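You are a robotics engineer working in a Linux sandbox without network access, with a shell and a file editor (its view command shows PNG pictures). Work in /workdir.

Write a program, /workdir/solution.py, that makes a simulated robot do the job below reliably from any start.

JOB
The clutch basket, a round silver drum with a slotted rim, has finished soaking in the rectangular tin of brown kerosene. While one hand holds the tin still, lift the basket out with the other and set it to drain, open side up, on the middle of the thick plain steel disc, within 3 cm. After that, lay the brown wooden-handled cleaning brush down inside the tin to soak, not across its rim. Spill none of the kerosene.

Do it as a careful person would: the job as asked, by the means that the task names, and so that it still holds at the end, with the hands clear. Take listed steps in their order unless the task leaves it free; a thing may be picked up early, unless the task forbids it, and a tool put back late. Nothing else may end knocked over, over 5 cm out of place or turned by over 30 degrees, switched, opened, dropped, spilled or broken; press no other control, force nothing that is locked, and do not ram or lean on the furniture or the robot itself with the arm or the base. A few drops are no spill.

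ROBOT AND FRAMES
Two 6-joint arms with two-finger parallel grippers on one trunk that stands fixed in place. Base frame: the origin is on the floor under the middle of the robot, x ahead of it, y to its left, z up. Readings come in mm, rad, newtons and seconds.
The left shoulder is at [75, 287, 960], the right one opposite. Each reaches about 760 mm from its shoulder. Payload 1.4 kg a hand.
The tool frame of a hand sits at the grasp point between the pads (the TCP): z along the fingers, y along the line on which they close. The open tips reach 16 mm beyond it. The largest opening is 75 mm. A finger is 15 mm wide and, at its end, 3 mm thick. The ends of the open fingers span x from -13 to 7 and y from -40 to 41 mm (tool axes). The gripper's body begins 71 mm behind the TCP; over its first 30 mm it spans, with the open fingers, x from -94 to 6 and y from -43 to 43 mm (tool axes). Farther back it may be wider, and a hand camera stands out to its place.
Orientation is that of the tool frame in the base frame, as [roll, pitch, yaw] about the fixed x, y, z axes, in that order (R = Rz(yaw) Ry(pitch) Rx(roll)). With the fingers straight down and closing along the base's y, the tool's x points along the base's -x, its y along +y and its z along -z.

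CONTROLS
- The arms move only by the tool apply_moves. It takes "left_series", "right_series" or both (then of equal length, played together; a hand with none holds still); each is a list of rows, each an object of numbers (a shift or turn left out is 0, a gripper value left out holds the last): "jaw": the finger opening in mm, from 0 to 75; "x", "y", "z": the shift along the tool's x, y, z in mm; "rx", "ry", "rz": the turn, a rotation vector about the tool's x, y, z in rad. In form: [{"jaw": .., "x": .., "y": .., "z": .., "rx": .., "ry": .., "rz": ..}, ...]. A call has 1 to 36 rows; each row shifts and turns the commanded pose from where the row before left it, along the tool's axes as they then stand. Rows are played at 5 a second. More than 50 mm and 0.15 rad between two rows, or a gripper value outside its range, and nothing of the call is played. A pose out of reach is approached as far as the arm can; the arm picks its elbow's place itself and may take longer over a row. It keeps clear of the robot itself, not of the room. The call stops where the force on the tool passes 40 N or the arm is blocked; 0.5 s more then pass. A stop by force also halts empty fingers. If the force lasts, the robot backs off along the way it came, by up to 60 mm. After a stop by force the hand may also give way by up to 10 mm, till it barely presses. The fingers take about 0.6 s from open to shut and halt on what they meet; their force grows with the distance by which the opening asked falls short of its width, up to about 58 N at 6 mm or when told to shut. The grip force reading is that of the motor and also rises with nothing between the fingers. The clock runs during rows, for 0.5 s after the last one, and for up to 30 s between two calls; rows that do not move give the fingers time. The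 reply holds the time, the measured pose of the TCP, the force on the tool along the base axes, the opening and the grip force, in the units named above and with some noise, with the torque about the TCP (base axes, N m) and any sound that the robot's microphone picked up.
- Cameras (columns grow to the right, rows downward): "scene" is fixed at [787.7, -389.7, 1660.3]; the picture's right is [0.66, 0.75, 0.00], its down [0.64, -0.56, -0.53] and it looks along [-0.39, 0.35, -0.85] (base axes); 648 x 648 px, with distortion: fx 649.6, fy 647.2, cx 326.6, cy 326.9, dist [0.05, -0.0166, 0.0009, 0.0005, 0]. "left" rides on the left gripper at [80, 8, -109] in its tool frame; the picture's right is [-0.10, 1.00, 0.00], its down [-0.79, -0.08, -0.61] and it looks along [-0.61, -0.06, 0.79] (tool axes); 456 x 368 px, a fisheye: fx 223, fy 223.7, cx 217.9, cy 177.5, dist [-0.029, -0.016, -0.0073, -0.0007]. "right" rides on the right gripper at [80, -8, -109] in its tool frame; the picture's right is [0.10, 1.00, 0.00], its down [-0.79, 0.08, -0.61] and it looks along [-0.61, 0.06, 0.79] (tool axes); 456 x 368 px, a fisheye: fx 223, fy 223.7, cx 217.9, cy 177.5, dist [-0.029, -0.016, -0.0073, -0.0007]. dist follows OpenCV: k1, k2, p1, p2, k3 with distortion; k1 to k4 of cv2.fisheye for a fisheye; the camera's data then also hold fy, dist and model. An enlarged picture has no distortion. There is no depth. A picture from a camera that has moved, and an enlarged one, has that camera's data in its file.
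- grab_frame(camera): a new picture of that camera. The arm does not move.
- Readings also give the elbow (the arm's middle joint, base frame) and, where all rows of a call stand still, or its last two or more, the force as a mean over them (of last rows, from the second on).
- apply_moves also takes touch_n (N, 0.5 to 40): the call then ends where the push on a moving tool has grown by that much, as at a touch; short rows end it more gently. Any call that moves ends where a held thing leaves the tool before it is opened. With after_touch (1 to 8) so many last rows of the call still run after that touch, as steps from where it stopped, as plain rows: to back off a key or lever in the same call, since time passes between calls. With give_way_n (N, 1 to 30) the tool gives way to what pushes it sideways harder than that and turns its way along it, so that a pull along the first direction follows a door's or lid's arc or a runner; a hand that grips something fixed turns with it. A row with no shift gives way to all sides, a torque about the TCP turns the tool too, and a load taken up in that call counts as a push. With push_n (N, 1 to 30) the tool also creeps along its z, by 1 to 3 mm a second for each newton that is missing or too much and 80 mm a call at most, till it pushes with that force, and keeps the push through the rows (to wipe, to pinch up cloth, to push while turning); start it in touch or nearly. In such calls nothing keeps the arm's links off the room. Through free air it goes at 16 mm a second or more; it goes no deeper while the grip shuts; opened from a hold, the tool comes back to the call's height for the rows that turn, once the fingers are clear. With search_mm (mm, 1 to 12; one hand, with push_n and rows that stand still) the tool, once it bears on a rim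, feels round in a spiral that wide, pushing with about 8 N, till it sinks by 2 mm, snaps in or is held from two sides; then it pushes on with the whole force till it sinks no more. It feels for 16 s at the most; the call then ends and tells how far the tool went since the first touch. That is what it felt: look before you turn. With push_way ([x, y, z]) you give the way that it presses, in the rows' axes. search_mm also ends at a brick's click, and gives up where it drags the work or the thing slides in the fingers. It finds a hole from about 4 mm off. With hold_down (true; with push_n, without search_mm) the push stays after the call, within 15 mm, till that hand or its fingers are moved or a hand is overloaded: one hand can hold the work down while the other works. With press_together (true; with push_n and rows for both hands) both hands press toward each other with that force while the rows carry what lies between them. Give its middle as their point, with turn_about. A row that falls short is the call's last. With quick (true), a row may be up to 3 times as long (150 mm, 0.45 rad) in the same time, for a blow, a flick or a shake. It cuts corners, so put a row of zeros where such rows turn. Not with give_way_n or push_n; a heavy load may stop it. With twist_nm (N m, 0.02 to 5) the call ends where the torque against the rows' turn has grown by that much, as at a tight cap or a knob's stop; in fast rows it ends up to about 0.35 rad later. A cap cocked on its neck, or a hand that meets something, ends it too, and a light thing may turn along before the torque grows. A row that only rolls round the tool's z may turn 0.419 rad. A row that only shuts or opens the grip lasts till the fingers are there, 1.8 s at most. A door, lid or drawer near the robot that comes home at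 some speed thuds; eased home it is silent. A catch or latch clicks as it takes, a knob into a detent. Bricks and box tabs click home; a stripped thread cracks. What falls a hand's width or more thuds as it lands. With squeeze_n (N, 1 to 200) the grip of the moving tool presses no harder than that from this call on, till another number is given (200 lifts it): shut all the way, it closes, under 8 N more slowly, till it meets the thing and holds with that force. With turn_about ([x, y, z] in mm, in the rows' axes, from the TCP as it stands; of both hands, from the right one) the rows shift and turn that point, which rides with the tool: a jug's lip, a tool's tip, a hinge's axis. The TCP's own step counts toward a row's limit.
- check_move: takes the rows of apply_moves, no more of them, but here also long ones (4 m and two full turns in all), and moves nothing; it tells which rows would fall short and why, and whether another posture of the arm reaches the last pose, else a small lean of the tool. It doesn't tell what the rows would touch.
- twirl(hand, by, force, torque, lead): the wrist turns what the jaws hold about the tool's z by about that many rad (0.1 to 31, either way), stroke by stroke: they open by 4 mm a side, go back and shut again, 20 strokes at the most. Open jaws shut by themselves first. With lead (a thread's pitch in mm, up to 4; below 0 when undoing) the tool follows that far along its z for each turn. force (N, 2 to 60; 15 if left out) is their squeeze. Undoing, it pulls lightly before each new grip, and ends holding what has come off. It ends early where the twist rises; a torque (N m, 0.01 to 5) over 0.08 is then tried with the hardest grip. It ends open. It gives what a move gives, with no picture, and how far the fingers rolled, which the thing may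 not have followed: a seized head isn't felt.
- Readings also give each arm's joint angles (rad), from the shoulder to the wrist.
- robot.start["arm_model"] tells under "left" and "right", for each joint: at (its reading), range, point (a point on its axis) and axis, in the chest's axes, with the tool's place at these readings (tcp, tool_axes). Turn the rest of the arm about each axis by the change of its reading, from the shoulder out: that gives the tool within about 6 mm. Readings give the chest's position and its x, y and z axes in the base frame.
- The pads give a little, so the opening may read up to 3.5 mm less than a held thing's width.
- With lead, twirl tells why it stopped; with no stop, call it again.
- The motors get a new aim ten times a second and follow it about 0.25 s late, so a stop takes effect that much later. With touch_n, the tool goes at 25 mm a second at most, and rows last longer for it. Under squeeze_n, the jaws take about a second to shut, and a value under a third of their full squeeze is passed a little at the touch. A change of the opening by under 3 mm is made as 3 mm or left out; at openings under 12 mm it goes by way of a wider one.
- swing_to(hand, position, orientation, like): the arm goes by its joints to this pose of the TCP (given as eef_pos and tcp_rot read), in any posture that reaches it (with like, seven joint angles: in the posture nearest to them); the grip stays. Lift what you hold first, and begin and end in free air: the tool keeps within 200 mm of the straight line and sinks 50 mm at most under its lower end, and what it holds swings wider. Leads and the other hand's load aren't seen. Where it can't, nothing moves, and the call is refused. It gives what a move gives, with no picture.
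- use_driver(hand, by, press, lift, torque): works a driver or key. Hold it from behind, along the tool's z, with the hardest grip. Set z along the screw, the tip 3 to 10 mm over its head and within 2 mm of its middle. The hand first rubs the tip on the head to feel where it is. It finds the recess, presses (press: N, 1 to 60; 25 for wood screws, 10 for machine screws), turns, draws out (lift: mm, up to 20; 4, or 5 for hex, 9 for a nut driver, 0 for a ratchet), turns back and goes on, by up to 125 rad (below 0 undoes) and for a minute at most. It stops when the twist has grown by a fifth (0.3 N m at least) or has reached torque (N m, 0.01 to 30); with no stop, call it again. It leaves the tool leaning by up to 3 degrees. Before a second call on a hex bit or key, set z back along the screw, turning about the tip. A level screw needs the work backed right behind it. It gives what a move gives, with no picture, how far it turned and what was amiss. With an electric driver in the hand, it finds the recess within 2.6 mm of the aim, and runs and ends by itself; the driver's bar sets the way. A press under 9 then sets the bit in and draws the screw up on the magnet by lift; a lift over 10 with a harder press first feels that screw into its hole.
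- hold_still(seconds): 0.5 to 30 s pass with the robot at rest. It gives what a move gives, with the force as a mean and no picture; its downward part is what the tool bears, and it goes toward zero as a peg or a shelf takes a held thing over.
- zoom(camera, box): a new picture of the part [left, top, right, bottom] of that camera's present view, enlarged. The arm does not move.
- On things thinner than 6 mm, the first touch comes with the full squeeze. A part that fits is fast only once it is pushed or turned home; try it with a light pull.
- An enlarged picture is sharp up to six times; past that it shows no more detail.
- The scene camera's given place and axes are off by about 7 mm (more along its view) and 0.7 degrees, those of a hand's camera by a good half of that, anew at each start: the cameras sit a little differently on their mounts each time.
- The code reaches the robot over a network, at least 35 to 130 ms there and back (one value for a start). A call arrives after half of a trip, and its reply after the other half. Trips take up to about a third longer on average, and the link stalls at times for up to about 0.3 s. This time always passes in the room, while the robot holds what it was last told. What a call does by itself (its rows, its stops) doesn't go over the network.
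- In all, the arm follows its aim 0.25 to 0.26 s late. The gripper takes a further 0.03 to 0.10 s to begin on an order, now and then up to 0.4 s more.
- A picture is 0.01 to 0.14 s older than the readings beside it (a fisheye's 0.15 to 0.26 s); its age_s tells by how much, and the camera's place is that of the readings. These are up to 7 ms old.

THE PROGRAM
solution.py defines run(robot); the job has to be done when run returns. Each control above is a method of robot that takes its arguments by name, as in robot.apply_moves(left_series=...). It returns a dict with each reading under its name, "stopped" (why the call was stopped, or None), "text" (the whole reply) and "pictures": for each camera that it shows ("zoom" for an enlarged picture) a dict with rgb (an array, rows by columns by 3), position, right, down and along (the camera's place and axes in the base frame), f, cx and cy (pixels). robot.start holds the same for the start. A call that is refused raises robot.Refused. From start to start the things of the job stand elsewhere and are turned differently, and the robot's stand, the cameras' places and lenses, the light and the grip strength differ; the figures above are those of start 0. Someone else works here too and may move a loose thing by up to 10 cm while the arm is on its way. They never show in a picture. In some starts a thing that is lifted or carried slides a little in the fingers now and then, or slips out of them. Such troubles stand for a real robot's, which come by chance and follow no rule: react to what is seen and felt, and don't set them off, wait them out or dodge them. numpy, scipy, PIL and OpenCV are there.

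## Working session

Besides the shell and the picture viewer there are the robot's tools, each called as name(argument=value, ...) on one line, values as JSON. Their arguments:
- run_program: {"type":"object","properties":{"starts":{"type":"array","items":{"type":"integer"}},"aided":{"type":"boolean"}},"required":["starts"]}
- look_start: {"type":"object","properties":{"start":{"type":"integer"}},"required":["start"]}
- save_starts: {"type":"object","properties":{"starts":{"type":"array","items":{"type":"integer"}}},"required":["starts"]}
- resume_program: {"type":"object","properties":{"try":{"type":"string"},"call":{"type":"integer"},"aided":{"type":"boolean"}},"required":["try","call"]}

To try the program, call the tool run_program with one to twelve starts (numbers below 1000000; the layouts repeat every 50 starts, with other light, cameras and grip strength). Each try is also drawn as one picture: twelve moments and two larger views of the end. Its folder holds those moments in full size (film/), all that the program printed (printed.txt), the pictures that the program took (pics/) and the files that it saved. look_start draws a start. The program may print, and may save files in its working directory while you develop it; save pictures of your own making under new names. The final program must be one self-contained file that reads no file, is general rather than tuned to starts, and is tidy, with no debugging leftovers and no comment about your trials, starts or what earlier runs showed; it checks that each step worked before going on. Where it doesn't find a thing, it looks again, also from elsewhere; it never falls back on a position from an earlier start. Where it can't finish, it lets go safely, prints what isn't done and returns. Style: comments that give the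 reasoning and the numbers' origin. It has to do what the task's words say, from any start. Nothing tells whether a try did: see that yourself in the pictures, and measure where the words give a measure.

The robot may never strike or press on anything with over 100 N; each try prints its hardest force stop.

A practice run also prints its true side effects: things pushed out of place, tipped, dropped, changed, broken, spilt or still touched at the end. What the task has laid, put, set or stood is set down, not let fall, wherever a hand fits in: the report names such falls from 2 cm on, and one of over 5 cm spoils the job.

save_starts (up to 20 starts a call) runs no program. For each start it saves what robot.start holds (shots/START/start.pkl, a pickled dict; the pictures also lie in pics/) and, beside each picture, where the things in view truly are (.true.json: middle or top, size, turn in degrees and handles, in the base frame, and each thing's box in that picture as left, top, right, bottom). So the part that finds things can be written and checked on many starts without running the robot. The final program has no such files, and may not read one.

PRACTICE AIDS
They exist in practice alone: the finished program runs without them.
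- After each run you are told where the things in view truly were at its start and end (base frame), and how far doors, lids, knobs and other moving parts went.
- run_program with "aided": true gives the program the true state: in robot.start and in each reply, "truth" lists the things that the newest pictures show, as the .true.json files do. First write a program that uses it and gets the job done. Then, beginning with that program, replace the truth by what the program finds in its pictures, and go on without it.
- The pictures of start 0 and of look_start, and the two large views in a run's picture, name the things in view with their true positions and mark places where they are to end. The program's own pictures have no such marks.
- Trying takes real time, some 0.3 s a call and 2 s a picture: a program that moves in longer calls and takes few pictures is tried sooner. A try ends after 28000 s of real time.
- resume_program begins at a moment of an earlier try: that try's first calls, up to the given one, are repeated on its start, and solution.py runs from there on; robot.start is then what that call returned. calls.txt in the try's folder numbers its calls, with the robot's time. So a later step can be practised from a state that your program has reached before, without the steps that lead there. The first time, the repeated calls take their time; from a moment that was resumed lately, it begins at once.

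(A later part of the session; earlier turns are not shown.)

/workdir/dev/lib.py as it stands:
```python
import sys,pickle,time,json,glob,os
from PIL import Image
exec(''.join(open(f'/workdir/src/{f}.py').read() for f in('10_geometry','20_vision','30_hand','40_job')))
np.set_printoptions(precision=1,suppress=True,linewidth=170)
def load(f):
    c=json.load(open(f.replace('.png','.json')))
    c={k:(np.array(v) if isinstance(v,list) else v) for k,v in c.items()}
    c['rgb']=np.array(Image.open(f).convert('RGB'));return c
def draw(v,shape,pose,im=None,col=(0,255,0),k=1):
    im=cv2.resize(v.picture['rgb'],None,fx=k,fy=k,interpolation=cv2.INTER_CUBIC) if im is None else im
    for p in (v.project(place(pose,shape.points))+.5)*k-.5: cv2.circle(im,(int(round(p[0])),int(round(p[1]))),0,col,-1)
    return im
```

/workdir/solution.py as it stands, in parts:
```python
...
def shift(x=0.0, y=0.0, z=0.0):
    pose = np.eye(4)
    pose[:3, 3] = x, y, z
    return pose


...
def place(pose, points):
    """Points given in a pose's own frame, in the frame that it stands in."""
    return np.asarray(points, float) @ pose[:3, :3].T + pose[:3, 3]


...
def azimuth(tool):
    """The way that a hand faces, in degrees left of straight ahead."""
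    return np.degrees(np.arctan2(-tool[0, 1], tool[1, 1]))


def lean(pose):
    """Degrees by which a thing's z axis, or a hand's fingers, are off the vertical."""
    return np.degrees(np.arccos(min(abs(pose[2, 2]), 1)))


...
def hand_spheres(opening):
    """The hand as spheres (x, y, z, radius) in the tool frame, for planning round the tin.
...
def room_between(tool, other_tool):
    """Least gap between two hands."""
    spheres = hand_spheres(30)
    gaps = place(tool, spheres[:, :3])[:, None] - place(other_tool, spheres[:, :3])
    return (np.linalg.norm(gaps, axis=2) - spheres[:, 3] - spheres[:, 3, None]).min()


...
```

```bash
cd /workdir && cat src/10_geometry.py && cat dev/wrap.py && cat dev/exp9.py && cat dev/sum.py && ls runs | tail -12
```

```text
"""Drain the clutch basket on the steel disc, then lay the cleaning brush in the kerosene tin.

The left hand pinches the tin's wall while the right hand lifts the basket by one tab of its
rim and stands it on the disc. Then the left hand takes the brush by its handle and slips it
into the tin along a diagonal, by way of the bench if it first has to be grasped another way.

The things are found by fitting their edges to pictures: roughly with the scene camera, then
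from close by with the camera of the hand that goes there. The same fit shows how far that
hand truly is from its readings. Heights are felt by touch. Each step ends with a look at its
result, and is repeated from how things then lie if that is not as asked.

Lengths are in mm. Joint angles and rotation vectors are in rad, all other angles in degrees.
"""
import contextlib
import functools
import itertools
from collections import namedtuple

import cv2
import numpy as np
from scipy.linalg import block_diag
from scipy.spatial.transform import Rotation

# Sizes of the things, measured on enlarged pictures. A thing's pose is a 4 x 4 matrix in the
# base frame, with its origin in the middle of its top.
BENCH_Z = 760.0
TIN_HALF = np.array([84.2, 104.0])      # to the middle of the rolled rim; the long side is y
TIN_HEIGHT = 75.0
TIN_FLOOR = 4.0                         # inner floor above the bench
KEROSENE_DEPTH = 39.0                   # with the basket in it
KEROSENE_DROP = 6.0                     # when the basket is taken out
BASKET_HEIGHT = 43.0
BASKET_RADIUS = 67.0                    # of the gear ring at its foot
TAB_RADII = (58.3, 63.0)                # the slotted rim: twelve tabs, 17 degrees wide
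TAB_ANGLES = np.arange(15, 360, 30)
TAB_HEIGHT = 24.0                       # above the basket's floor
DISC_RADIUS = 59.0
DISC_HEIGHT = 26.0
BRUSH_HEIGHT = 12.5                     # of the handle's top, lying on the bench
HANDLE_THICKNESS = 11.0
# Half-width along the handle up to the ferrule, and along the ferrule; x points to the bristles.
HANDLE_PROFILE = np.array([[-86, 0], [-86, 3.9], [-81.5, 8.5], [-65.7, 10.8], [-32.8, 10.7],
                           [-1.4, 7.7], [13.9, 10.6], [24.9, 22.5], [34.9, 26.6], [45.4, 26.3]])
FERRULE_PROFILE = np.array([[46, 27], [79, 27]])
# With the splayed bristles, as far out as they are stiff enough to catch on a wall.
BRUSH_OUTLINE = np.array([(x, side * y, 0) for side in (-1, 1)
                          for x, y in (*HANDLE_PROFILE, (118, 37))])

CAMERA = (80, 0, -109)                  # a hand's camera in its tool frame, as given
WORK_AREA = ((280, 800), (-600, 600))   # x and y of the part of the bench that the arms reach
CLEAR_Z = 900.0                         # a basket held at this height passes 25 mm over the tin


class Trouble(Exception):
    """A step cannot be finished."""


class OutOfReach(Trouble):
    """None of the planned poses can be reached."""


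# ---------------------------------------------------------------------------------- poses

def shift(x=0.0, y=0.0, z=0.0):
    pose = np.eye(4)
    pose[:3, 3] = x, y, z
    return pose


def spin(vector):
    """Pose that turns by a rotation vector (rad)."""
    pose = np.eye(4)
    pose[:3, :3] = cv2.Rodrigues(np.asarray(vector, float))[0]
    return pose


def turn(x=0.0, y=0.0, z=0.0):
    """Pose that turns by a rotation vector in degrees."""
    return spin(np.radians([x, y, z]))


def inverse(pose):
    return np.linalg.inv(pose)


def place(pose, points):
    """Points given in a pose's own frame, in the frame that it stands in."""
    return np.asarray(points, float) @ pose[:3, :3].T + pose[:3, 3]


def nudge(pose, step, pivot):
    """The pose turned by step[3:] about the pivot and shifted by step[:3], in base axes."""
    return shift(*(pivot + step[:3])) @ spin(step[3:]) @ shift(*-pivot) @ pose


def difference(a, b):
    """Shift (mm) and turn (rad) in base axes that take pose a to pose b."""
    return np.r_[b[:3, 3] - a[:3, 3], Rotation.from_matrix(b[:3, :3] @ a[:3, :3].T).as_rotvec()]


def between(a, b, part):
    return nudge(a, difference(a, b) * part, a[:3, 3])


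def apart(a, b):
    """Level distance between two poses."""
    return np.linalg.norm(a[:2, 3] - b[:2, 3])


def heading(pose):
    return np.degrees(np.arctan2(pose[1, 0], pose[0, 0]))


def angle(a, b):
    """Degrees by which two poses are turned against each other."""
    return np.degrees(np.linalg.norm(difference(a, b)[3:]))


def raised(pose, height):
    return shift(z=height) @ pose


def around(pose, reach):
    """The square area round a pose, as ranges of x and y."""
    return [(middle - reach, middle + reach) for middle in pose[:2, 3]]


def overlap(area, other):
    return all(low < top and bottom < high for (low, high), (bottom, top) in zip(area, other))


def pointing(tilt):
    """Tool axes with upright pads closing along y, the fingers tilted from down toward x."""
    return turn(y=180 - tilt)


def azimuth(tool):
    """The way that a hand faces, in degrees left of straight ahead."""
    return np.degrees(np.arctan2(-tool[0, 1], tool[1, 1]))


def lean(pose):
    """Degrees by which a thing's z axis, or a hand's fingers, are off the vertical."""
    return np.degrees(np.arccos(min(abs(pose[2, 2]), 1)))


def levelled(pose):
    """A thing's pose set upright by the smallest turn."""
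    axis = np.cross(pose[:3, 2], (0, 0, 1))
    upright = axis / (np.linalg.norm(axis) + 1e-9) * np.radians(lean(pose))
    return nudge(pose, np.r_[0, 0, 0, upright], pose[:3, 3])


def beside_tin(tin, points):
    """Level distance of points from the tin's wall (below 0 inside), and height over its rim."""
    local = place(inverse(tin), points)
    over = np.abs(local[..., :2]) - TIN_HALF
    return np.linalg.norm(np.maximum(over, 0), axis=-1) + np.minimum(over.max(-1), 0), local[..., 2]


def tin_gap(tin, points, side=0):
    """Distance of points from the tin's walls.

    With a side (1 outside, -1 inside), a point on the other side counts by its height alone.
    """
    level, height = beside_tin(tin, points)
    return np.where(level * side < 0, height, np.hypot(level, np.maximum(height, 0)))


# ---- development logging only
import pickle, time, copy
np.set_printoptions(precision=1, suppress=True, linewidth=200)
LOG = open('log.txt', 'w'); REC = []; TRUTH = {}; NOW = [0]
def note(*a): print(f'{NOW[0]:5.1f}', *a, file=LOG, flush=True)
def D(a, b): return difference(a, b) * [1, 1, 1, 57.3, 57.3, 57.3]
def desc(p): return f"{p[:3,3]} az{azimuth(p):.0f} t{np.degrees(np.arccos(-p[2,2])):.0f}"
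def tdesc(p): return f"{p[:3,3]} y{heading(p):.0f} p{-np.degrees(np.arcsin(p[2,0])):.0f} r{np.degrees(np.arcsin(p[2,1])):.0f}"
def tr(n):
    t = TRUTH.get(n)
    return '' if not t else f"T{t['centre']} y{t.get('yaw')} s{t.get('tilt')}"
def wrap(owner, name, after):
    old = getattr(owner, name)
    def new(*a, **k):
        try: r = old(*a, **k)
        except Trouble as e:
            note('  !', name, e); raise
        after(r, *a, **k); return r
    setattr(owner, name, new)
_pic = Job.picture
def picture(self, camera):
    r = self.robot.grab_frame(camera=camera); TRUTH.clear()
    TRUTH.update({t['name'].split()[-1]: t for t in r.get('truth', [])})
    return r['pictures'][camera]
Job.picture = picture
_tr = Hand.take_readings
def take(self, reply): NOW[0] = reply.get('t', 0); _tr(self, reply)
Hand.take_readings = take
def rec(kind, view, **k):
    REC.append(dict(kind=kind, picture=dict(view.picture), camera=view.camera, tool=view.tool, doubt=view.doubt, open=view.open.copy(), truth=dict(TRUTH), **k))
    return len(REC) - 1
def a_spot(r, self, thing, view, area):
    n = rec('spot', view, name=thing.name, pose=thing.pose, area=area, tin=self.tin.pose, result=tuple(r))
    note(f'#{n} spot', thing.name, view.hand.name if view.hand else 'scene', f'm{r.merit:.2f}', tdesc(r.pose), 'hand', D(view.tool, r.tool), tr(thing.name))
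wrap(Job, 'spot', a_spot)
_sh = Job.see_held
def see_held(self, hand, picture):
    global fit
    before = hand.pose @ hand.held; old = fit; got = []
    def f(*a, **k): got.append((a[0], old(*a, **k))); return got[-1][1]
    fit = f
    try: _sh(self, hand, picture)
    finally: fit = old
    view, r = max(got, key=lambda g: g[1].merit)
    n = rec('held', view, name=hand.carried.name, pose=before, tin=self.tin.pose, result=tuple(r))
    now = hand.pose @ inverse(r.tool) @ r.pose
    note(f'#{n} held', hand.carried.name, f'm{r.merit:.2f}', tdesc(now), 'slid', D(before, now), 'open', hand.opening, tr(hand.carried.name))
Job.see_held = see_held
wrap(Hand, 'touch_down', lambda r, h, p: note(h.name, f'touch {r:.1f}', D(p, h.pose)))
wrap(Hand, 'grip', lambda r, h, *a, **k: note(h.name, 'grip', h.opening))
wrap(Hand, 'release', lambda r, h, *a, **k: note(h.name, 'release', desc(h.pose)))
wrap(Hand, 'lower', lambda r, h, p: note(h.name, 'lowered', desc(p), D(p, h.pose)))
_bit = Job.brush_in_tin
def a_move(r, h, p, *a, **k):
    if h.miss(p) > 6: note(h.name, 'MISS', desc(p), D(p, h.pose), np.degrees(h.load))
wrap(Hand, 'move', a_move)
wrap(Hand, 'play', lambda *a, **k: None)
STEPS = []
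_st = Hand.step_to
def step_to(self, pose, speed):
    before, load = self.angles, self.load
    lag = _st(self, pose, speed)
    STEPS.append(dict(t=NOW[0], name=self.name, before=before, load=load, aim=lag + self.angles, after=self.angles, goal=self.solve(self.as_read(pose), self.angles)[0], miss=D(pose, self.pose), carried=self.carried and self.carried.name, pos=pose[:3, 3]))
    return lag
Hand.step_to = step_to
_choose = choose
def choose(hand, options, former=None, loyalty=0):
    p = _choose(hand, options, former, loyalty)
    if former is None or apart(p, former) > 15 or angle(p, former) > 8: note(hand.name, 'plan', desc(p))
    return p
_run = run
def run(robot):
    t0 = time.process_time()
    try: _run(robot)
    finally:
        note('cpu', round(time.process_time() - t0)); pickle.dump(REC, open('rec.pkl', 'wb')); pickle.dump(STEPS, open('steps.pkl', 'wb'))
wrap(Hand, 'anchor', lambda r, h: note(h.name, 'anchor', np.degrees(h.load), D(h.command, h.read)))

# development only: drop test from the top of the lift, to compare ways of holding the tin
def run(robot):
    job = Job(robot); drops = []
    g = np.random.default_rng(int(abs(robot.start['left_eef_pos'][0]) * 10))
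    job.need(job.left, job.tin); job.need(job.right, job.basket, job.disc)
    hold = job.hold_tin
    def hold_tin():
        hold()
        if FIRM: job.left.jaws(0, squeeze_n=200)
        return True
    job.hold_tin = hold_tin
    def step():
        if len(drops) == 4: return True
        job.lift_basket(); h = job.right
        if not h.carried: return False
        h.move(shift(g.uniform(-3, 3), g.uniform(-20, 3), 0) @ h.pose, 60)
        drops.append(1)
        h.play([dict(jaw=0.)] + [dict(x=0.)] * 12, squeeze_n=1)
        h.jaws(20); h.opening = 0
        raise Trouble('dropped')
    global print
    say, print = print, lambda *a: None
    try: job.achieve(job.right, step, tries=14)
    except Trouble as t: say(t)
    say(len(drops), 'drops')
    job.clear(job.right); job.clear(job.left)
FIRM = True
import sys,glob,re,collections
for d in sorted(glob.glob(f'runs/{sys.argv[1]}_*')):
    L=open(d+'/log.txt').read().splitlines();m=collections.defaultdict(list)
    for l in L:
        g=re.search(r'(spot|held) (\w+) (\w+ )?m(-?[\d.]+)',l)
        if g and g[3]!='scene ': m[g[1][0]+g[2]+(g[3] or ' ')[0]].append(float(g[4]))
    tr=[l.split('!')[1][:60] for l in L if '!' in l and '! move' not in l]
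    touch=[l.split('touch')[1].split()[0] for l in L if 'touch' in l]
    print(d[9:],L[-1].split()[-1]+'s cpu',' '.join(f"{k}{min(v)*100:.0f}-{max(v)*100:.0f}" for k,v in m.items() if k[0]=='s' and k!='sdiscr'),'disc',m['sdiscr'],'touch',' '.join(touch),tr or '')
034_start2
034_start3
034_start5
034_start7
034_start9
035_start3
036_start11
036_start21
036_start31
036_start57
036_start61
036_start74
```

```bash
cd /workdir && cat src/20_vision.py
```

```text
# --------------------------------------------------------------------------------- seeing

# Kinds of edge: a thin bright line; a step bright on its inner side; any step; a line or a step.
RIDGE, BRIGHT, ANY, EITHER = range(4)
# Points on a thing's edges, their outward normals, the kind of edge, and whether it is seen
# always (0), only from behind (-1) or only from the front (1).
Shape = namedtuple("Shape", "points normals kinds facing")
# How well a shape fits (0 to 1), its pose, and the true pose of the hand that saw it.
Sighting = namedtuple("Sighting", "merit pose tool")
# How a thing can come to rest: its top's height, its pitch, what it is on or in if that is not
# the bench, and by how much it must fit better than the usual ways to be believed.
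Rest = namedtuple("Rest", "height pitch support handicap", defaults=(0, None, 0))
MISHAP = 0.1                            # the handicap of the unlikely; a true fit gains 0.2 or more


def make_shape(rows):
    points, normals, kinds, facing = map(np.array, zip(*rows))
    return Shape(points.astype(float), normals.astype(float), kinds, facing)


def radial(degrees):
    return np.array([np.cos(np.radians(degrees)), np.sin(np.radians(degrees)), 0.0])


@functools.lru_cache
def tin_shape(kerosene_depth):
    """The rim, and the dark kerosene's edge on those walls whose inner side is seen.

    The near rim is a bright line. The far one is only the end of the wall behind it, and so
    foreshortened in a hand's picture that it takes the kerosene's edge to fix the distance.
    """
    (a, b), corner = TIN_HALF, 9.0
    rim = [(np.sign(out) * (a - corner, b - corner, 0) + corner * out, out)
           for out in map(radial, (45, 135, 225, 315))]
    for sign in (-1, 1):
        rim += [((sign * a, y, 0), (sign, 0, 0)) for y in np.linspace(corner - b, b - corner, 25)]
        rim += [((x, sign * b, 0), (0, sign, 0)) for x in np.linspace(corner - a, a - corner, 21)]
    rows = []
    for point, out in np.array(rim):
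        rows += [(point, out, RIDGE, 1), (point + 0.8 * out + (0, 0, 0.8), out, EITHER, -1),
                 (point - 2.2 * out - (0, 0, TIN_HEIGHT - kerosene_depth), -out, BRIGHT, 1)]
    return make_shape(rows)


def basket_shape():
    """The tabs' tops. Only their far edges count: a near one has the tab's side behind it."""
    rows, (inner, outer) = [], TAB_RADII
    for tab in TAB_ANGLES:
        for out in map(radial, tab + np.array([-6, 0, 6])):
            rows += [(outer * out, out, BRIGHT, -1), (inner * out, -out, BRIGHT, -1)]
        for sign, z in itertools.product((-1, 1), (0, -2)):
            end = tab + 8.5 * sign
            rows.append((radial(end) * (inner + outer) / 2 + (0, 0, z), radial(end + 90 * sign),
                         BRIGHT, -1))
    # The dark bore in the hub tells the basket from the disc, which is as wide as its rim.
    rows += [(10.8 * out - (0, 0, 19), -out, BRIGHT, 0) for out in map(radial, range(0, 360, 30))]
    return make_shape(rows)


def disc_shape():
    """The edge of its polished top, which is brighter than the bench in any light."""
    ring = map(radial, range(0, 360, 5))
    return make_shape([(DISC_RADIUS * out, out, BRIGHT, 0) for out in ring])


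def brush_shape():
    """Outline of handle and ferrule: the upper edge all round, the lower one where it shows."""
    rows = []
    for profile, top in ((HANDLE_PROFILE, 0), (FERRULE_PROFILE, 1)):
        for (a, b), side in itertools.product(zip(profile, profile[1:]), (-1, 1)):
            length = np.linalg.norm(b - a)
            out = np.array([a[1] - b[1], side * (b[0] - a[0]), 0]) / length
            count = int(length / 4) + 1
            for part in (np.arange(count) + 0.5) / count:
                x, y = a + (b - a) * part
                rows += [((x, side * y, top), out, ANY, 0),
                         ((x, side * y, -top - HANDLE_THICKNESS), out, ANY, 1)]
    # The hanging hole and the ferrule's two bright bands fix the place along the brush.
    rows += [(2.8 * out - (73.4, 0, 0), -out, BRIGHT, 0) for out in map(radial, range(0, 360, 45))]
    rows += [((x, y, 2.2), (1, 0, 0), RIDGE, 0) for x in (50.3, 74) for y in range(-24, 25, 6)]
    return make_shape(rows)


def spread(level=0.0, height=0.0, tilt=0.0, yaw=0.0):
    """How far a pose may be off (mm and degrees). Each column is a nudge of one deviation."""
    return np.diag([level, level, height, *np.radians([tilt, tilt, yaw])])


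class View:
    """A picture with its camera. A hand's camera is put where that hand truly is."""

    def __init__(self, picture, hand=None):
        self.picture, self.hand = picture, hand
        self.camera = shift(*picture["position"])
        self.camera[:3, :3] = np.transpose([picture[k] for k in ("right", "down", "along")])
        self.tool, self.doubt = self.camera, spread(height=12)  # the scene camera's error
        rgb = picture["rgb"].astype(np.float32)
        # In logarithms an edge's strength does not depend on the light or the colour cast.
        self.colour = cv2.GaussianBlur(np.log(rgb + 20), (0, 0), 0.7)
        self.open = np.ones(rgb.shape[:2], np.uint8)
        if hand:
            self.tool, self.doubt = hand.pose, hand.doubt
            self.camera = hand.pose @ inverse(hand.read) @ self.camera
            self.hide_gripper()
        self.open = cv2.erode(self.open, np.ones((7, 7)), borderValue=0)

    def hide(self, points):
        """Leave out what lies behind the hull of these points."""
        outline = cv2.convexHull(self.project(points).round().astype(np.int32))
        cv2.fillConvexPoly(self.open, outline, 0)

    def hide_gripper(self):
        """Leave out the fisheye's black corners, the fingers and the gripper's body."""
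        rows, columns = np.indices(self.open.shape)
        self.open[np.hypot(columns - self.picture["cx"], rows - self.picture["cy"])
                  > 0.99 * self.picture["f"]] = 0
        spheres = hand_spheres(self.hand.opening)
        finger = spheres[spheres[:, 2] > -70, :3]
        self.hide(place(self.tool, spheres[(spheres[:, 2] < -70) & (spheres[:, 0] < 10), :3]))
        for side in (-1, 1):
            outer = finger[finger[:, 1] * side > 0]
            pad = outer * (1, 0, 1) + (0, side * self.hand.opening / 2, 0)
            self.hide(place(self.tool, np.r_[outer, pad]))

    def project(self, points):
        picture = self.picture
        x, y, z = np.moveaxis((points - self.camera[:3, 3]) @ self.camera[:3, :3], -1, 0)
        if picture.get("model") == "fisheye":
            radius = np.hypot(x, y) + 1e-9
            theta = np.minimum(np.arctan2(radius, z), 1.3)      # the polynomial folds back later
            scale = theta * np.polyval([*picture["dist"][::-1], 1], theta ** 2) / radius
            x, y = x * scale, y * scale
        else:
            x, y = x / np.maximum(z, 1), y / np.maximum(z, 1)
            k1, k2, p1, p2, k3 = picture.get("dist", np.zeros(5))
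            square = np.minimum(x * x + y * y, 1.5)
            scale = np.polyval([k3, k2, k1, 1], square)
            x, y = (x * scale + 2 * p1 * x * y + p2 * (square + 2 * x * x),
                    y * scale + 2 * p2 * x * y + p1 * (square + 2 * y * y))
        return np.stack([picture["f"] * x + picture["cx"],
                         picture.get("fy", picture["f"]) * y + picture["cy"]], -1)

    def shows(self, points, tin=None):
        """Which points are in the picture and hidden neither by the gripper nor by the tin."""
        shown = sample(self.open, self.project(points), cv2.BORDER_CONSTANT) > 0
        if tin is not None:
            # Follow the sight line up to the rim's height: it must not pass through a wall.
            sight = self.camera[:3, 3] - points
            part = np.clip((tin[2, 3] + 2 - points[..., 2]) / np.maximum(sight[..., 2], 1), 0, 1)
            start, height = beside_tin(tin, points)
            for share in (0.33, 0.67, 1):
                level = beside_tin(tin, points + sight * (share * part)[..., None])[0]
                shown &= (height > -3) | (level * np.sign(start) > 3)
        return shown


def sample(image, pixels, border=cv2.BORDER_REPLICATE):
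    grid = np.float32(pixels).reshape(-1, pixels.shape[-2], 2)
    values = cv2.remap(image, grid, None, cv2.INTER_LINEAR, borderMode=border)
    return values.reshape(pixels.shape[:-1] + image.shape[2:])


def edge_responses(colour_at):
    """Strength of each kind of edge, from the colours at offsets (px) along its normal."""
    def grey(colour):
        return (colour[..., 1] + colour[..., 2]) / 2    # kerosene is dark in green and blue
    change = colour_at(-1) - colour_at(1)
    step = grey(change)
    flanks = np.maximum(grey(colour_at(-2.5)), grey(colour_at(2.5)))
    # A rim may be barely brighter than its wall; the step behind it helps then.
    ridge = 1.5 * (grey(colour_at(0)) - flanks) + 0.25 * np.abs(step)
    # Brown wood can be as bright as the grey bench: red against blue tells them apart.
    tinted = 0.6 * np.abs(step) + 1.5 * np.abs(change[..., 0] - change[..., 2])
    return ridge, step, tinted, np.maximum(ridge, tinted)


def find_edges(view, pixels, across, kinds, reach):
    """Offset (px) and strength (0 to 1) of the best edge within reach across each point."""
    offsets = np.arange(-reach, reach + 0.1, 0.5)
    response = np.choose(kinds[:, None], edge_responses(
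        lambda k: sample(view.colour, pixels[:, None] + (offsets + k)[:, None] * across[:, None])))
    response = response * np.exp(-0.5 * (offsets / (1.2 * reach)) ** 2)
    rows, peak = np.arange(len(pixels)), np.clip(response.argmax(1), 1, len(offsets) - 2)
    a, b, c = (response[rows, peak + k] for k in (-1, 0, 1))
    fraction = np.clip((c - a) / np.maximum(2 * (2 * b - a - c), 1e-6), -1, 1)
    return offsets[peak] + 0.5 * fraction, np.clip(b / 0.3, 0, 1)


def track(view, shape, guess, doubt, amounts, tin):
    """Pull a shape onto the picture's edges, looking less far in each round.

    A nudge of the thing and one about the TCP, for the hand's error, are both solved for, in
    amounts of their doubts. These decide which of the two takes up what is seen. The tin's pose
    tells what its walls hide; it is None where the shape is the tin's own.
    """
    tcp, score, seen = view.tool[:3, 3], 0.0, 0.0
    for reach in (12, 9, 6, 4, 3, 2, 2):
        nudges = doubt @ amounts
        pose = nudge(nudge(guess, nudges[:6], guess[:3, 3]), nudges[6:], tcp)
        points, normals = place(pose, shape.points), shape.normals @ pose[:3, :3].T
        sight = view.camera[:3, 3] - points
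        front = (sight * normals).sum(1) / np.linalg.norm(sight, axis=1)
        turned_to_us = shape.facing * (front - 0.1) >= 0
        used = turned_to_us & view.shows(points, pose if tin is None else tin)
        seen = used.sum() / turned_to_us.sum()
        if used.sum() < 12:
            return amounts, 0.0, 0.0
        points, normals = points[used], normals[used]
        pixels = view.project(points)
        slopes = np.stack([view.project(points + axis) - pixels for axis in np.eye(3)], -1)
        along = np.einsum("nij,nj->ni", slopes, np.cross(normals, pose[:3, 2]))
        across = along[:, ::-1] * (1, -1) / (np.linalg.norm(along, axis=1)[:, None] + 1e-9)
        gain = np.einsum("ni,nij->nj", across, slopes)
        outward = np.where((gain * normals).sum(1) < 0, -1, 1)[:, None]
        across, gain = across * outward, gain * outward
        offsets, strength = find_edges(view, pixels, across, shape.kinds[used], reach)
        jacobian = np.c_[gain, np.cross(points - pose[:3, 3], gain),
                         gain, np.cross(points - tcp, gain)] @ doubt
        step = np.zeros(len(amounts))
        for _ in range(4):
            # Stray edges lose their weight; neighbouring points are not independent, hence / 3.
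            misses = offsets - jacobian @ step
            weights = strength / (1 + (4 * misses / reach) ** 2) ** 2 / max(0.7, reach / 4) ** 2 / 3
            step = np.linalg.solve(jacobian.T @ (jacobian * weights[:, None]) + np.eye(len(step)),
                                   jacobian.T @ (weights * offsets) - amounts)
        amounts = amounts + step
        # An edge may be missed by a pixel, and by the 0.8 mm to which the shapes are known.
        slack = np.hypot(1, 0.8 * np.linalg.norm(gain, axis=1))
        score = np.mean(strength * np.exp(-((offsets - jacobian @ step) / slack) ** 2))
    # Seen from afar and edge-on, an outline shrinks to some pixels and would fit any clutter.
    outline = view.project(place(pose, shape.points[used] * (1, 1, 0)))
    size = cv2.contourArea(cv2.convexHull(np.float32(outline)))
    return amounts, score * min(size / 1000, 1), seen


def fit(view, shape, guess, thing_doubt, tin=None, tries=1):
    """Best of some tracks from scattered starts. Straying far from the guess costs merit.

    The last starts lie round the best so far, which may have one side on a wrong edge.
    """
    doubt = block_diag(thing_doubt, view.doubt)
    scatter = np.random.default_rng(0).normal(size=(tries, doubt.shape[1]))
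    scatter[0] = 0
    best, best_merit = None, -np.inf
    for number, start in enumerate(scatter):
        start = best + 0.5 * start if number > 0.7 * tries else 0.85 * start
        amounts, score, seen = track(view, shape, guess, doubt, start, tin)
        merit = score * np.sqrt(seen) - 0.002 * amounts @ amounts   # 0.02 at three deviations
        if merit > best_merit:
            best, best_merit = amounts, merit
    nudges = doubt @ best
    tool = inverse(nudge(np.eye(4), nudges[6:], view.tool[:3, 3])) @ view.tool
    return Sighting(best_merit, nudge(guess, nudges[:6], guess[:3, 3]), tool)


def best_of(sightings):
    return max(sightings, key=lambda sighting: sighting.merit)


def search(view, shape, height, yaws, area, tin):
    """The six likeliest poses of a level thing with its top at this height, anywhere in the area.

    The picture is redrawn as seen from above on that level, where the outline has its true
    size; its edges then vote for each place on a 2.5 mm grid and each yaw.
    """
    cell = 2.5
    margin = int(np.linalg.norm(shape.points, axis=1).max() / cell) + 2
    (x0, x1), (y0, y1) = area
    xs = x0 + cell * np.arange(-margin, (x1 - x0) // cell + margin, 0.5)
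    ys = y0 + cell * np.arange(-margin, (y1 - y0) // cell + margin, 0.5)
    plane = np.stack([*np.meshgrid(xs, ys), np.full((len(ys), len(xs)), height)], -1)
    top = sample(view.colour, view.project(plane))
    shown = view.shows(plane[::2, ::2], tin)
    grid = np.moveaxis(np.indices(top.shape[:2], np.float32)[::-1], 0, -1)
    responses = [edge_responses(lambda k: sample(top, grid + np.float32(k * radial(way)[:2])))
                 for way in range(0, 360, 20)]
    votes = {}
    for way, kind in itertools.product(range(18), set(shape.kinds)):
        # Taking off the response along the edge keeps clutter from voting for everything.
        along = np.maximum(responses[(way + 4) % 18][kind], responses[(way + 14) % 18][kind])
        strength = np.clip((responses[way][kind] - np.maximum(along, 0)) / 0.25, 0, 1)
        strength = cv2.dilate(np.float32(strength), np.ones((5, 5)))[::2, ::2]
        votes[way, kind] = np.where(shown, strength, np.float32(0.25))
    level = shape.points[:, 2] > -1
    rows, columns = np.subtract(shown.shape, 2 * margin)
    best, best_yaw = np.zeros((rows, columns), np.float32), np.zeros((rows, columns))
    for yaw in yaws:
        steps = np.rint(place(turn(z=yaw), shape.points[level]) / cell).astype(int) + margin
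        normals = place(turn(z=yaw), shape.normals[level])
        ways = np.rint(np.degrees(np.arctan2(normals[:, 1], normals[:, 0])) / 20).astype(int) % 18
        total = sum(votes[way, kind][j:j + rows, i:i + columns]
                    for (i, j, _), way, kind in zip(steps, ways, shape.kinds[level]))
        best_yaw[total > best] = yaw
        best = np.maximum(best, total)
    poses = []
    for _ in range(6):
        j, i = np.unravel_index(best.argmax(), best.shape)
        poses.append(shift(x0 + i * cell, y0 + j * cell, height) @ turn(z=best_yaw[j, i]))
        cv2.circle(best, (int(i), int(j)), 8, 0, -1)
    return poses


class Thing:
    """A thing of the job: what it looks like, and its pose as last seen."""

    def __init__(self, name, shape, rests, period, sure, bulk=None, leanings=None):
        self.name, self.shape, self.rests = name, shape, rests
        self.period = period            # it looks the same after a turn by so many degrees
        self.sure = sure                # a merit that clutter does not reach
        self.bulk = bulk                # for what is carried: points whose hull holds all of it
        self.leanings = leanings        # gives the poses in which it can lean on a tin
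        self.pose, self.lost = None, True
        self.handled = False            # till then it can only rest in the first way

    def spot(self, view, area, tin):
        """The best sighting of the thing: on the bench within an area, or on another thing."""
        facing = 0 if self.pose is None else heading(self.pose)
        yaws = facing + np.arange(-self.period / 2, self.period / 2, 4)
        # One track finds its way from about a degree off; a hand's tilt is unsure both ways.
        tries = 10 + int(10 * np.degrees(view.doubt[3, 3]) ** 2)
        sightings = []
        for height, pitch, support, handicap in self.rests if self.handled else self.rests[:1]:
            where = area
            if support:
                if not overlap(area, around(support.pose, 60)):
                    continue
                where = around(support.pose, 60)
            found = search(view, self.shape, height, yaws, where, tin)
            guesses = [(pose, tries // 10) for pose in found]
            if self.pose is not None and (not support or apart(self.pose, support.pose) < 60):
                guesses.append((shift(*self.pose[:2, 3], height) @ turn(z=facing), tries))
            # What leans or floats does so at no exact angle.
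            doubt = spread(8, 4, 3, 3) if abs(pitch) > 2 else spread(level=8, yaw=3)
            for guess, count in guesses:
                sighting = fit(view, self.shape, guess @ turn(y=pitch), doubt, tin, count)
                sightings.append(self.charged(sighting, handicap))
        best = best_of(sightings)
        if self.handled and best.merit < self.sure + 0.15:
            return best_of([best, self.spot_leaning(view, best.pose, tin)])
        return best

    def spot_leaning(self, view, roughly, tin):
        """A thing that has fallen may lean in any way: try it as last seen, and on other things."""
        guesses, known = [roughly], lean(self.pose) > 10
        if known:
            guesses.append(self.pose)
        if self.leanings:
            # From a hand, low down, clutter fits too many of the poses against the tin.
            quick = [fit(view, self.shape, pose, spread(8, 5, 5, 4), tin)
                     for pose in self.leanings(roughly, None if view.hand else tin)]
            guesses += [seen.pose for seen in sorted(quick, key=lambda seen: -seen.merit)[:8]]
        fits = (fit(view, self.shape, pose, spread(8, 10, 7, 4), tin, 30) for pose in guesses)
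        return best_of(self.charged(sighting, 0 if known else MISHAP) for sighting in fits)

    def charged(self, sighting, handicap):
        """Things are seldom moved, and clutter offers many other places: those must fit better.

        The cameras disagree by up to 30 mm and 10 degrees, so that much is no move.
        """
        stayed = (self.pose is not None and apart(sighting.pose, self.pose) < 30
                  and angle(sighting.pose, self.pose) < 20)
        return sighting._replace(merit=sighting.merit - (handicap if stayed else MISHAP))


def leaning_baskets(roughly, tin):
    """The basket with one edge on the ground, and its underside on the disc or against the tin."""
    def tipped(tilt):
        return turn(y=-tilt) @ shift(BASKET_RADIUS, 0, BASKET_HEIGHT)
    yaws, depth = (0, 10, 20), TIN_HEIGHT - TIN_FLOOR
    # On the disc's edge it leans by about 15 degrees, wherever it seems to be.
    for way, foot, yaw in itertools.product(range(0, 360, 45), (43, 55, 67), yaws):
        on_bench = shift(*roughly[:2, 3], BENCH_Z) @ turn(z=way)
        yield on_bench @ shift(-foot) @ tipped(15) @ turn(z=yaw)
    for wall, outside, tilt, along, yaw in itertools.product(
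            range(0 if tin is None else 4), (0, 180), range(15, 56, 10), range(-60, 61, 20), yaws):
        foot = min(depth / np.sin(np.radians(tilt)), 2 * BASKET_RADIUS) * np.cos(np.radians(tilt))
        if outside or abs(along) < TIN_HALF[1 - wall % 2] - BASKET_RADIUS + 5:
            at_wall = tin @ turn(z=90 * wall) @ shift(TIN_HALF[wall % 2], along, -depth)
            yield at_wall @ turn(z=outside) @ shift(-foot) @ tipped(tilt) @ turn(z=yaw)


def job_things():
    """The tin, the basket, the disc and the brush, none of them found yet.

    Each is taken as seen at a merit between what its own edges give (0.45 and more) and what
    tools and stains on the bench can give for its shape (0.17 to 0.35).
    """
    rim, disc_top = BENCH_Z + TIN_HEIGHT, BENCH_Z + DISC_HEIGHT
    tin = Thing("tin", tin_shape(KEROSENE_DEPTH), [Rest(rim)], period=180, sure=0.43)
    disc = Thing("disc", disc_shape(), [Rest(disc_top)], period=1, sure=0.3)

    ring = np.array([radial(way) for way in range(0, 360, 20)])
    bulk = np.r_[ring * (TAB_RADII[1] + 3), ring * (BASKET_RADIUS + 3) - (0, 0, BASKET_HEIGHT)]
    rests = [Rest(BENCH_Z + TIN_FLOOR + BASKET_HEIGHT),     # in the tin or on the bench
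             Rest(disc_top + BASKET_HEIGHT, 0, disc)]
    basket = Thing("basket", basket_shape(), rests, period=30, sure=0.38, bulk=bulk,
                   leanings=leaning_baskets)

    bulk = np.r_[BRUSH_OUTLINE, BRUSH_OUTLINE - (0, 0, BRUSH_HEIGHT)]
    rests = [Rest(BENCH_Z + BRUSH_HEIGHT, -1),              # the ferrule lifts its head a little
             Rest(BENCH_Z + 27, -7, tin),                   # soaking: the head floats
             Rest(rim + BRUSH_HEIGHT, 0, tin, MISHAP),      # across the rim
             Rest(rim - 15, 22, tin, MISHAP),               # its handle on the rim
             Rest(rim - 32, -21, tin, MISHAP)]              # its head on the rim
    brush = Thing("brush", brush_shape(), rests, period=360, sure=0.36, bulk=bulk)
    return tin, basket, disc, brush
```

```bash
cd /workdir && ls runs/036_start11 | head -20; wc -l runs/036_start11/calls.txt runs/036_start21/calls.txt; grep -n -i "reach" runs/036_start11/calls.txt | head -20 | cut -c1-300; sed -n 1,5p runs/036_start11/calls.txt | cut -c1-300; cat runs/036_start11/printed.txt | head; ls runs/036_start11/pics | tail -8
```

```text
calls.txt
film
film.png
pics
printed.txt
solution.py
  240 runs/036_start11/calls.txt
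  567 runs/036_start21/calls.txt
  807 total
1 0.1 s grab_frame
2 1.3 s grab_frame
3 2.3 s grab_frame
4 4.3 s apply_moves
5 6.7 s apply_moves
the right hand stopped short: out of reach
2 drops
199_left.json
199_left.png
215_left.json
215_left.png
219_left.json
219_left.png
225_left.json
225_left.png
```

```bash
cd /workdir && awk '{printf "%s:%s%s ", $1, $2, substr($4,1,2)}' runs/036_start11/calls.txt | fold -w 200; echo; ls runs/036_start11/pics | grep png | tr '\n' ' '
```

```text
1:0.1gr 2:1.3gr 3:2.3gr 4:4.3ap 5:6.7ap 6:6.8gr 7:13.8ap 8:15.0ap 9:15.1gr 10:16.8ap 11:18.0ap 12:21.7ap 13:22.6ap 14:23.8ap 15:26.9ap 16:27.0gr 17:34.5ap 18:35.9ap 19:36.8ap 20:36.9gr 21:45.2ap 22:46
.4ap 23:47.7ap 24:49.0ap 25:50.2ap 26:51.5ap 27:52.4ap 28:53.4ap 29:54.4ap 30:55.5ap 31:56.7ap 32:57.7ap 33:59.0ap 34:60.0ap 35:61.4ap 36:62.5ap 37:63.5ap 38:66.1ho 39:67.2ap 40:69.2ap 41:70.2ap 42:71
.5ap 43:72.6ap 44:73.5sw 45:73.5gr 46:84.1ap 47:87.3ap 48:88.3ap 49:88.3gr 50:99.5ap 51:100.5ap 52:101.5ap 53:101.5gr 54:106.1ap 55:106.2gr 56:111.2ap 57:112.4ap 58:114.4ap 59:115.3ap 60:116.1sw 61:11
6.2gr 62:117.9ap 63:119.5ap 64:120.5ap 65:120.5gr 66:122.7ap 67:124.1ap 68:124.1gr 69:126.2ap 70:127.4ap 71:128.6ap 72:129.5ap 73:130.5ap 74:131.7ap 75:133.0ap 76:134.8ap 77:135.9ap 78:136.9ap 79:138.
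1ap 80:139.6ap 81:141.0ap 82:142.5ap 83:144.3ap 84:144.4gr 85:146.7ap 86:148.6ap 87:149.6ap 88:149.7gr 89:151.4ap 90:152.6ap 91:153.6ap 92:153.6gr 93:155.5ap 94:156.7ap 95:160.3ap 96:161.3ap 97:162.3a
p 98:165.8ap 99:165.9gr 100:168.4ap 101:169.7ap 102:169.8gr 103:172.1ap 104:173.3ap 105:174.4ap 106:175.8ap 107:176.8ap 108:178.2ap 109:179.3ap 110:180.5ap 111:181.4ap 112:182.4ap 113:183.4ap 114:185.
1ap 115:186.0ap 116:187.2ap 117:189.0ap 118:189.9ap 119:190.9ap 120:191.7sw 121:191.8gr 122:193.7ap 123:195.2ap 124:195.2gr 125:197.7ap 126:199.1ap 127:200.0ap 128:201.0ap 129:202.0ap 130:202.1gr 131:
204.7ap 132:205.9ap 133:207.2ap 134:208.2ap 135:209.3ap 136:210.7ap 137:211.9ap 138:212.8ap 139:213.8ap 140:214.8ap 141:215.9ap 142:216.9ap 143:217.9ap 144:219.2ap 145:220.2ap 146:221.2ap 147:222.5ap 
148:223.7ap 149:226.2ho 150:227.2ap 151:230.2ap 152:231.2ap 153:232.4ap 154:233.4ap 155:234.2sw 156:234.3gr 157:238.1ap 158:242.1ap 159:242.2gr 160:246.8ap 161:248.0ap 162:249.9ap 163:250.9ap 164:251.
9ap 165:252.7sw 166:252.8gr 167:254.4ap 168:256.0ap 169:256.1gr 170:258.4ap 171:259.7ap 172:259.8gr 173:262.1ap 174:263.3ap 175:264.4ap 176:265.4ap 177:266.4ap 178:267.5ap 179:268.7ap 180:270.6ap 181:
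271.8ap 182:273.0ap 183:274.1ap 184:275.7ap 185:277.5ap 186:277.6gr 187:279.7ap 188:281.5ap 189:282.5ap 190:282.5gr 191:284.3ap 192:285.5ap 193:286.4ap 194:287.4ap 195:288.4ap 196:288.4gr 197:290.4ap 
198:291.6ap 199:295.4ap 200:296.4ap 201:297.3ap 202:300.8ap 203:301.8ap 204:302.6sw 205:303.6ap 206:304.8ap 207:305.8ap 208:306.6sw 209:307.6ap 210:308.8ap 211:309.8ap 212:310.6sw 213:311.5ap 214:312.
8ap 215:313.8ap 216:314.6sw 217:315.6ap 218:316.8ap 219:317.8ap 220:318.8sw 221:319.8ap 222:321.0ap 223:321.9ap 224:322.8sw 225:323.8ap 226:325.0ap 227:326.2ap 228:327.1sw 229:328.0ap 230:329.3ap 231:
330.3ap 232:331.2sw 233:332.1ap 234:333.5ap 235:334.4ap 236:335.2sw 237:338.6ap 238:339.8ap 239:341.3ap 240:343.9ap 
000_left.png 000_right.png 000_scene.png 001_scene.png 002_scene.png 003_scene.png 006_left.png 010_left.png 019_right.png 024_right.png 054_right.png 059_right.png 064_right.png 067_right.png 074_left.png 079_left.png 082_left.png 101_left.png 106_left.png 110_left.png 119_right.png 122_right.png 143_right.png 147_right.png 153_right.png 182_right.png 185_right.png 193_left.png 196_left.png 199_left.png 215_left.png 219_left.png 225_left.png 
```

View /workdir/runs/036_start11/film.png

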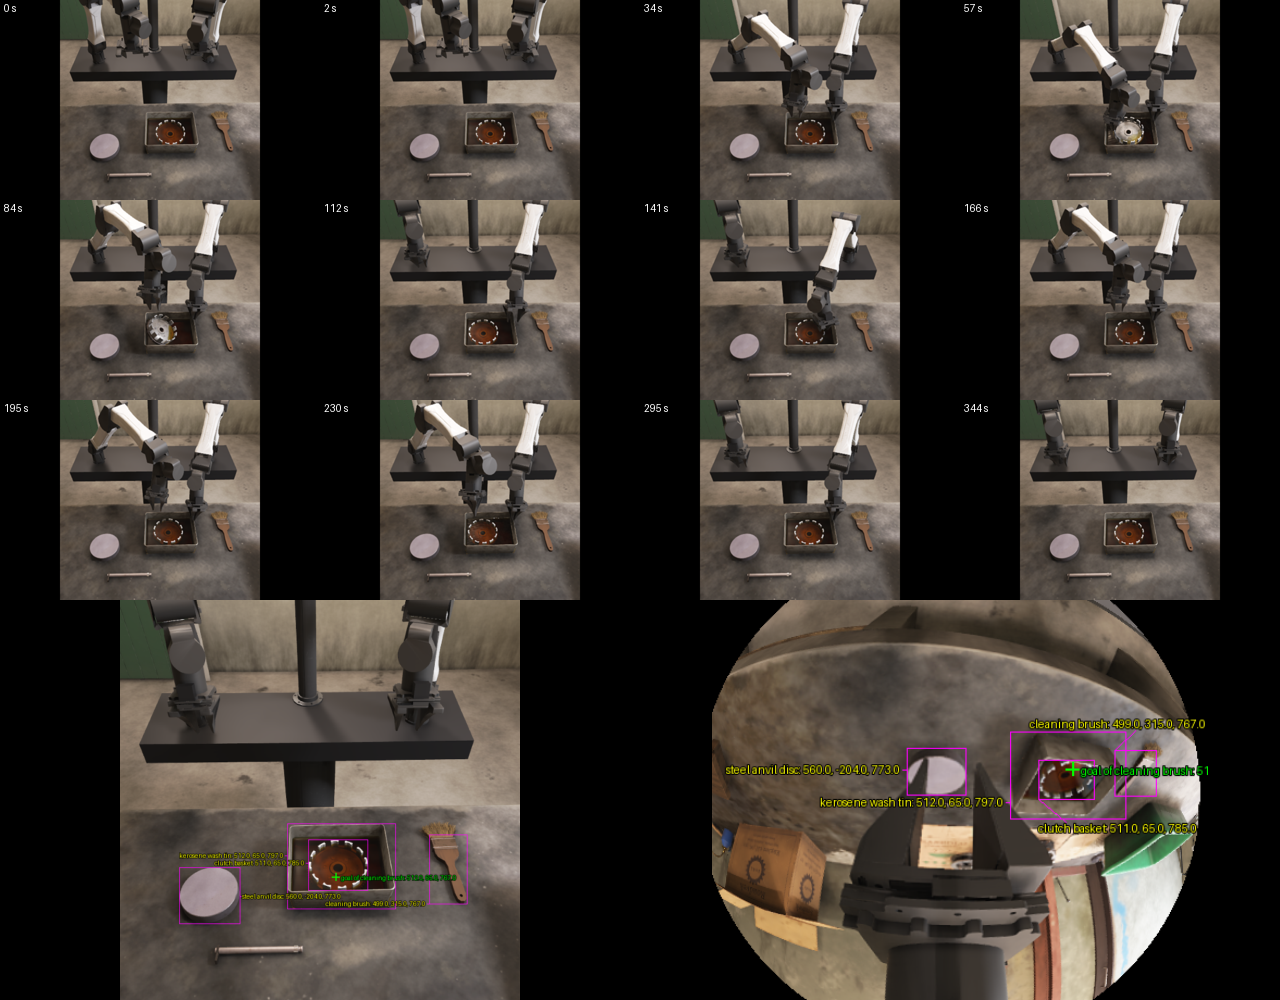

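```bash
cd /workdir && cat dev/exp8.py; cat dev/build.sh; cat dev/edit.py; python3 - <<'E'
import json
for n in ('199_left','215_left','219_left','225_left'):
    d=json.load(open(f'/workdir/runs/036_start11/pics/{n}.json')); print(n,{k:v for k,v in d.items() if k in('position','along')})
E
```

```text
def run(robot):
    r = robot.start
    p = shift(*r['right_eef_pos']); p[:3, :3] = Rotation.from_euler('xyz', r['right_tcp_rot']).as_matrix()
    if MODE == 'firm': print(robot.apply_moves(left_series=[dict(jaw=0.), dict(x=0.)], squeeze_n=200)['left_grip_force'])
    d = p[:3, :3].T @ np.array([0, 0, 27.]) / 3
    r = robot.apply_moves(right_series=[dict(x=d[0], y=d[1], z=d[2])] * 3 + [dict(x=0.)])
    print(r['t'], r['stopped'], r['right_eef_pos'], r['right_opening'], r['left_eef_pos'])
    r = robot.hold_still(seconds=2)
    print(r['t'], r['stopped'], r['right_eef_pos'], r['right_opening'], r['left_eef_pos'])
MODE = 'firm'
#!/bin/bash
# usage: build.sh file...   (concatenates the library with the given files into solution.py)
cd /workdir; cat src/10_geometry.py src/20_vision.py src/30_hand.py src/40_job.py "$@" > solution.py; python3 -m py_compile solution.py
def sub(f,a,b):
    f={'g':'src/10_geometry.py','v':'src/20_vision.py','h':'src/30_hand.py','j':'src/40_job.py'}.get(f,f)
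    s=open(f).read(); assert s.count(a)==1,(f,a,s.count(a)); open(f,'w').write(s.replace(a,b))
def cut(f,a,b,new):
    f={'g':'src/10_geometry.py','v':'src/20_vision.py','h':'src/30_hand.py','j':'src/40_job.py'}.get(f,f)
    s=open(f).read(); assert s.count(a)==1,(f,a,s.count(a)); i=s.index(a); j=s.index(b,i) if b else len(s); open(f,'w').write(s[:i]+new+s[j:])
199_left {'position': [381.6, 99.1, 906.4], 'along': [0.8888, -0.0378, -0.4566]}
215_left {'position': [386.1, 130.3, 970.6], 'along': [0.878, -0.0277, -0.4779]}
219_left {'position': [286.2, 182.6, 950.3], 'along': [0.9547, -0.1076, -0.2776]}
225_left {'position': [331.2, 179.0, 908.0], 'along': [0.9542, -0.1046, -0.2801]}
```

```bash
cd /workdir && cat > dev/exp11.py <<'E'


def run(robot):
    r = robot.start
    print(r.get('text', '')[:1500])
    print(sorted(r.keys()))
E
dev/build.sh dev/exp11.py
```

```text
(no output)
```

resume_program(try="runs/036_start11", call=202)

```text
start 11: the program ran to its end; ended at 301 s after 0 calls; force stops 0; side effects: wash tin is still touched; picture: runs/037_start11/film.png
truly, at the start (base frame, mm): clutch basket middle [510.0, 70.0, 785.0], turned -90.0 degrees; kerosene wash tin middle [510.0, 70.0, 797.0], turned -90.0 degrees; steel anvil disc middle [560.0, -204.0, 773.0], turned -160.0 degrees; cleaning brush middle [499.0, 315.0, 767.0], turned -178.0 degrees
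truly, at the end (base frame, mm): clutch basket middle [510.0, 65.0, 785.0], turned -100.0 degrees; kerosene wash tin middle [512.0, 66.0, 797.0], turned -90.0 degrees; steel anvil disc middle [560.0, -204.0, 773.0], turned -160.0 degrees; cleaning brush middle [499.0, 315.0, 767.0], turned -178.0 degrees; gear shift shaft middle [689.0, -93.0, 766.0], turned -90.0 degrees
t: 300.8
left_eef_pos: [462.1, 167.6, 825.4]
left_tcp_rot: [-3.117, 0.632, 3.128]
left_force: [-0.5, 2.4, 3.0]
left_torque: [-0.88, -0.12, -0.05]
left_opening: 3.2
left_grip_force: 58.6
left_joint angles: [0.36, 0.4, 0.0, 2.084, 0.049, 1.749, 0.281]
left_elbow: [174.9, 257.0, 1203.1]
right_eef_pos: [436.9, 21.0, 899.3]
right_tcp_rot: [-3.133, 0.541, 2.716]
right_force: [-7.1, -9.9, -2.7]
right_torque: [0.05, -0.04, 0.05]
right_opening: 29.9
right_grip_force: 0.0
right_joint angles: [0.798, 0.812, 0.0, 1.016, 1.121, 2.079, 1.175]
right_elbow: [208.1, -149.0, 1142.2]
right hand out of reach, approached as far as the arm can: row 13 (row 13: the arm would meet the other arm; short by 11.0 mm and 0.017 rad)
right joints allow a turn about the tool's z of: [0.873, 0.0]
chest position: [0.0, 0.2, 960.0]
chest axes: [[1.0, 0.0, 0.0001], [0.0, 1.0, -0.0001], [-0.0001, 0.0001, 1.0]]
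['arm_model', 'chest axes', 'chest position', 'left_eef_pos', 'left_elbow', 'left_force', 'left_grip_force', 'left_joint angles', 'left_opening', 'left_tcp_rot', 'left_torque', 'pictures', 'right hand out of reach, approached as far as the arm can', "right joints allow a turn about the tool's z of", 'right_eef_pos', 'right_elbow', 'right_force', 'right_grip_force', 'right_joint angles', 'right_opening', 'right_tcp_rot', 'right_torque', 'stopped', 't', 'text']
```

```bash
cd /workdir && cat dev/t_plan.py | head -50; cat > dev/x.py <<'E'
import sys; sys.path.insert(0,'.')
from solution import *
def P(p,r):
    m=shift(*p); m[:3,:3]=Rotation.from_euler('xyz',r).as_matrix(); return m
L=P([462.1,167.6,825.4],[-3.117,0.632,3.128]); R=P([436.9,21.0,899.3],[-3.133,0.541,2.716])
print(room_between(R,L), azimuth(R), lean(R))
s=hand_spheres(30)
for z in (-210,-250,-290):
    print(z, place(L,[(-44,0,z)]), place(R,[(-44,0,z)]), np.linalg.norm(place(L,[(-44,0,z)])-place(R,[(-44,0,z)])))
E
python3 dev/x.py
```

```text
from lib import *
class Rb:
    start=pickle.load(open('shots/0/start.pkl','rb'))
L,R=Hand(Rb,'left'),Hand(Rb,'right')
def desc(p):
    z=p[:3,2];return f"az{azimuth(p):.0f} t{np.degrees(np.arccos(-z[2])):.0f}"
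def ch(h,o):
    try: return choose(h,o)
    except Trouble: return None
def brush_plan(brush,tin):
    out=[];t0=time.time()
    for k in range(4):
        g=ch(L,handle_grasps(brush,tin))
        if g is None: out.append(f'y{heading(brush):.0f} NOGRASP');break
        skew=(azimuth(g)-heading(brush)+90)%180-90;x=(inverse(brush)@g)[0,3]
        out.append(f"[y{heading(brush):.0f} s{x:.0f} k{skew:.0f} {desc(g)}]")
        held=inverse(g)@brush@shift(x)@turn(z=skew)@shift(-x)
        p=ch(L,tin_placings(held,tin))
        if p is not None: b=shift(*way_in(p@held).sum(0))@p;out.append(f"tin {desc(p)} room{room_round(b,30,tin):.0f} el{L.solve(b,L.model_angles)[0][2]:.2f}");break
        p=choose(L,bench_placings(held,tin));brush=p@held
    else: out.append('LOOP')
    return ' '.join(out)+f' {time.time()-t0:.1f}s'
if __name__=='__main__':
  for s in map(int,sys.argv[1:]):
    T={t['name'].split()[-1]:t for t in json.load(open(f'shots/{s}/pics/000_scene.true.json'))['things']}
    tin=shift(*T['tin']['centre'][:2],835);basket=raised(tin,-29);disc=shift(*T['disc']['centre'][:2],786);brush=shift(*T['brush']['centre'][:2],772)@turn(z=T['brush']['yaw'])
    t0=time.time();w=choose(L,wall_grasps(tin));g=choose(R,basket_grasps(basket,disc,tin,w))
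    d=ch(R,disc_placings(g,inverse(g)@basket,disc,tin))
    print(s,tin[:2,3],desc(w),'|',desc(g),round(room_round(g,30,tin)),'|',desc(d) if d is not None else 'NONE',f'{time.time()-t0:.1f}s |',brush[:2,3],brush_plan(brush,tin),flush=True)
52.59153771751676 -24.638210434031862 31.0005371800845
-210 [[ 373.65765199  173.96665402 1020.78018527]] [[ 373.49948415   51.72045505 1101.9638306 ]] 146.7478873673694
-250 [[ 350.0499638   175.27126277 1053.0443303 ]] [[ 354.87995594   60.53800369 1136.25032947]] 141.8107466375321
-290 [[ 326.44227561  176.57587152 1085.30847532]] [[ 336.26042773   69.35555233 1170.53682835]] 137.31884473198917
```

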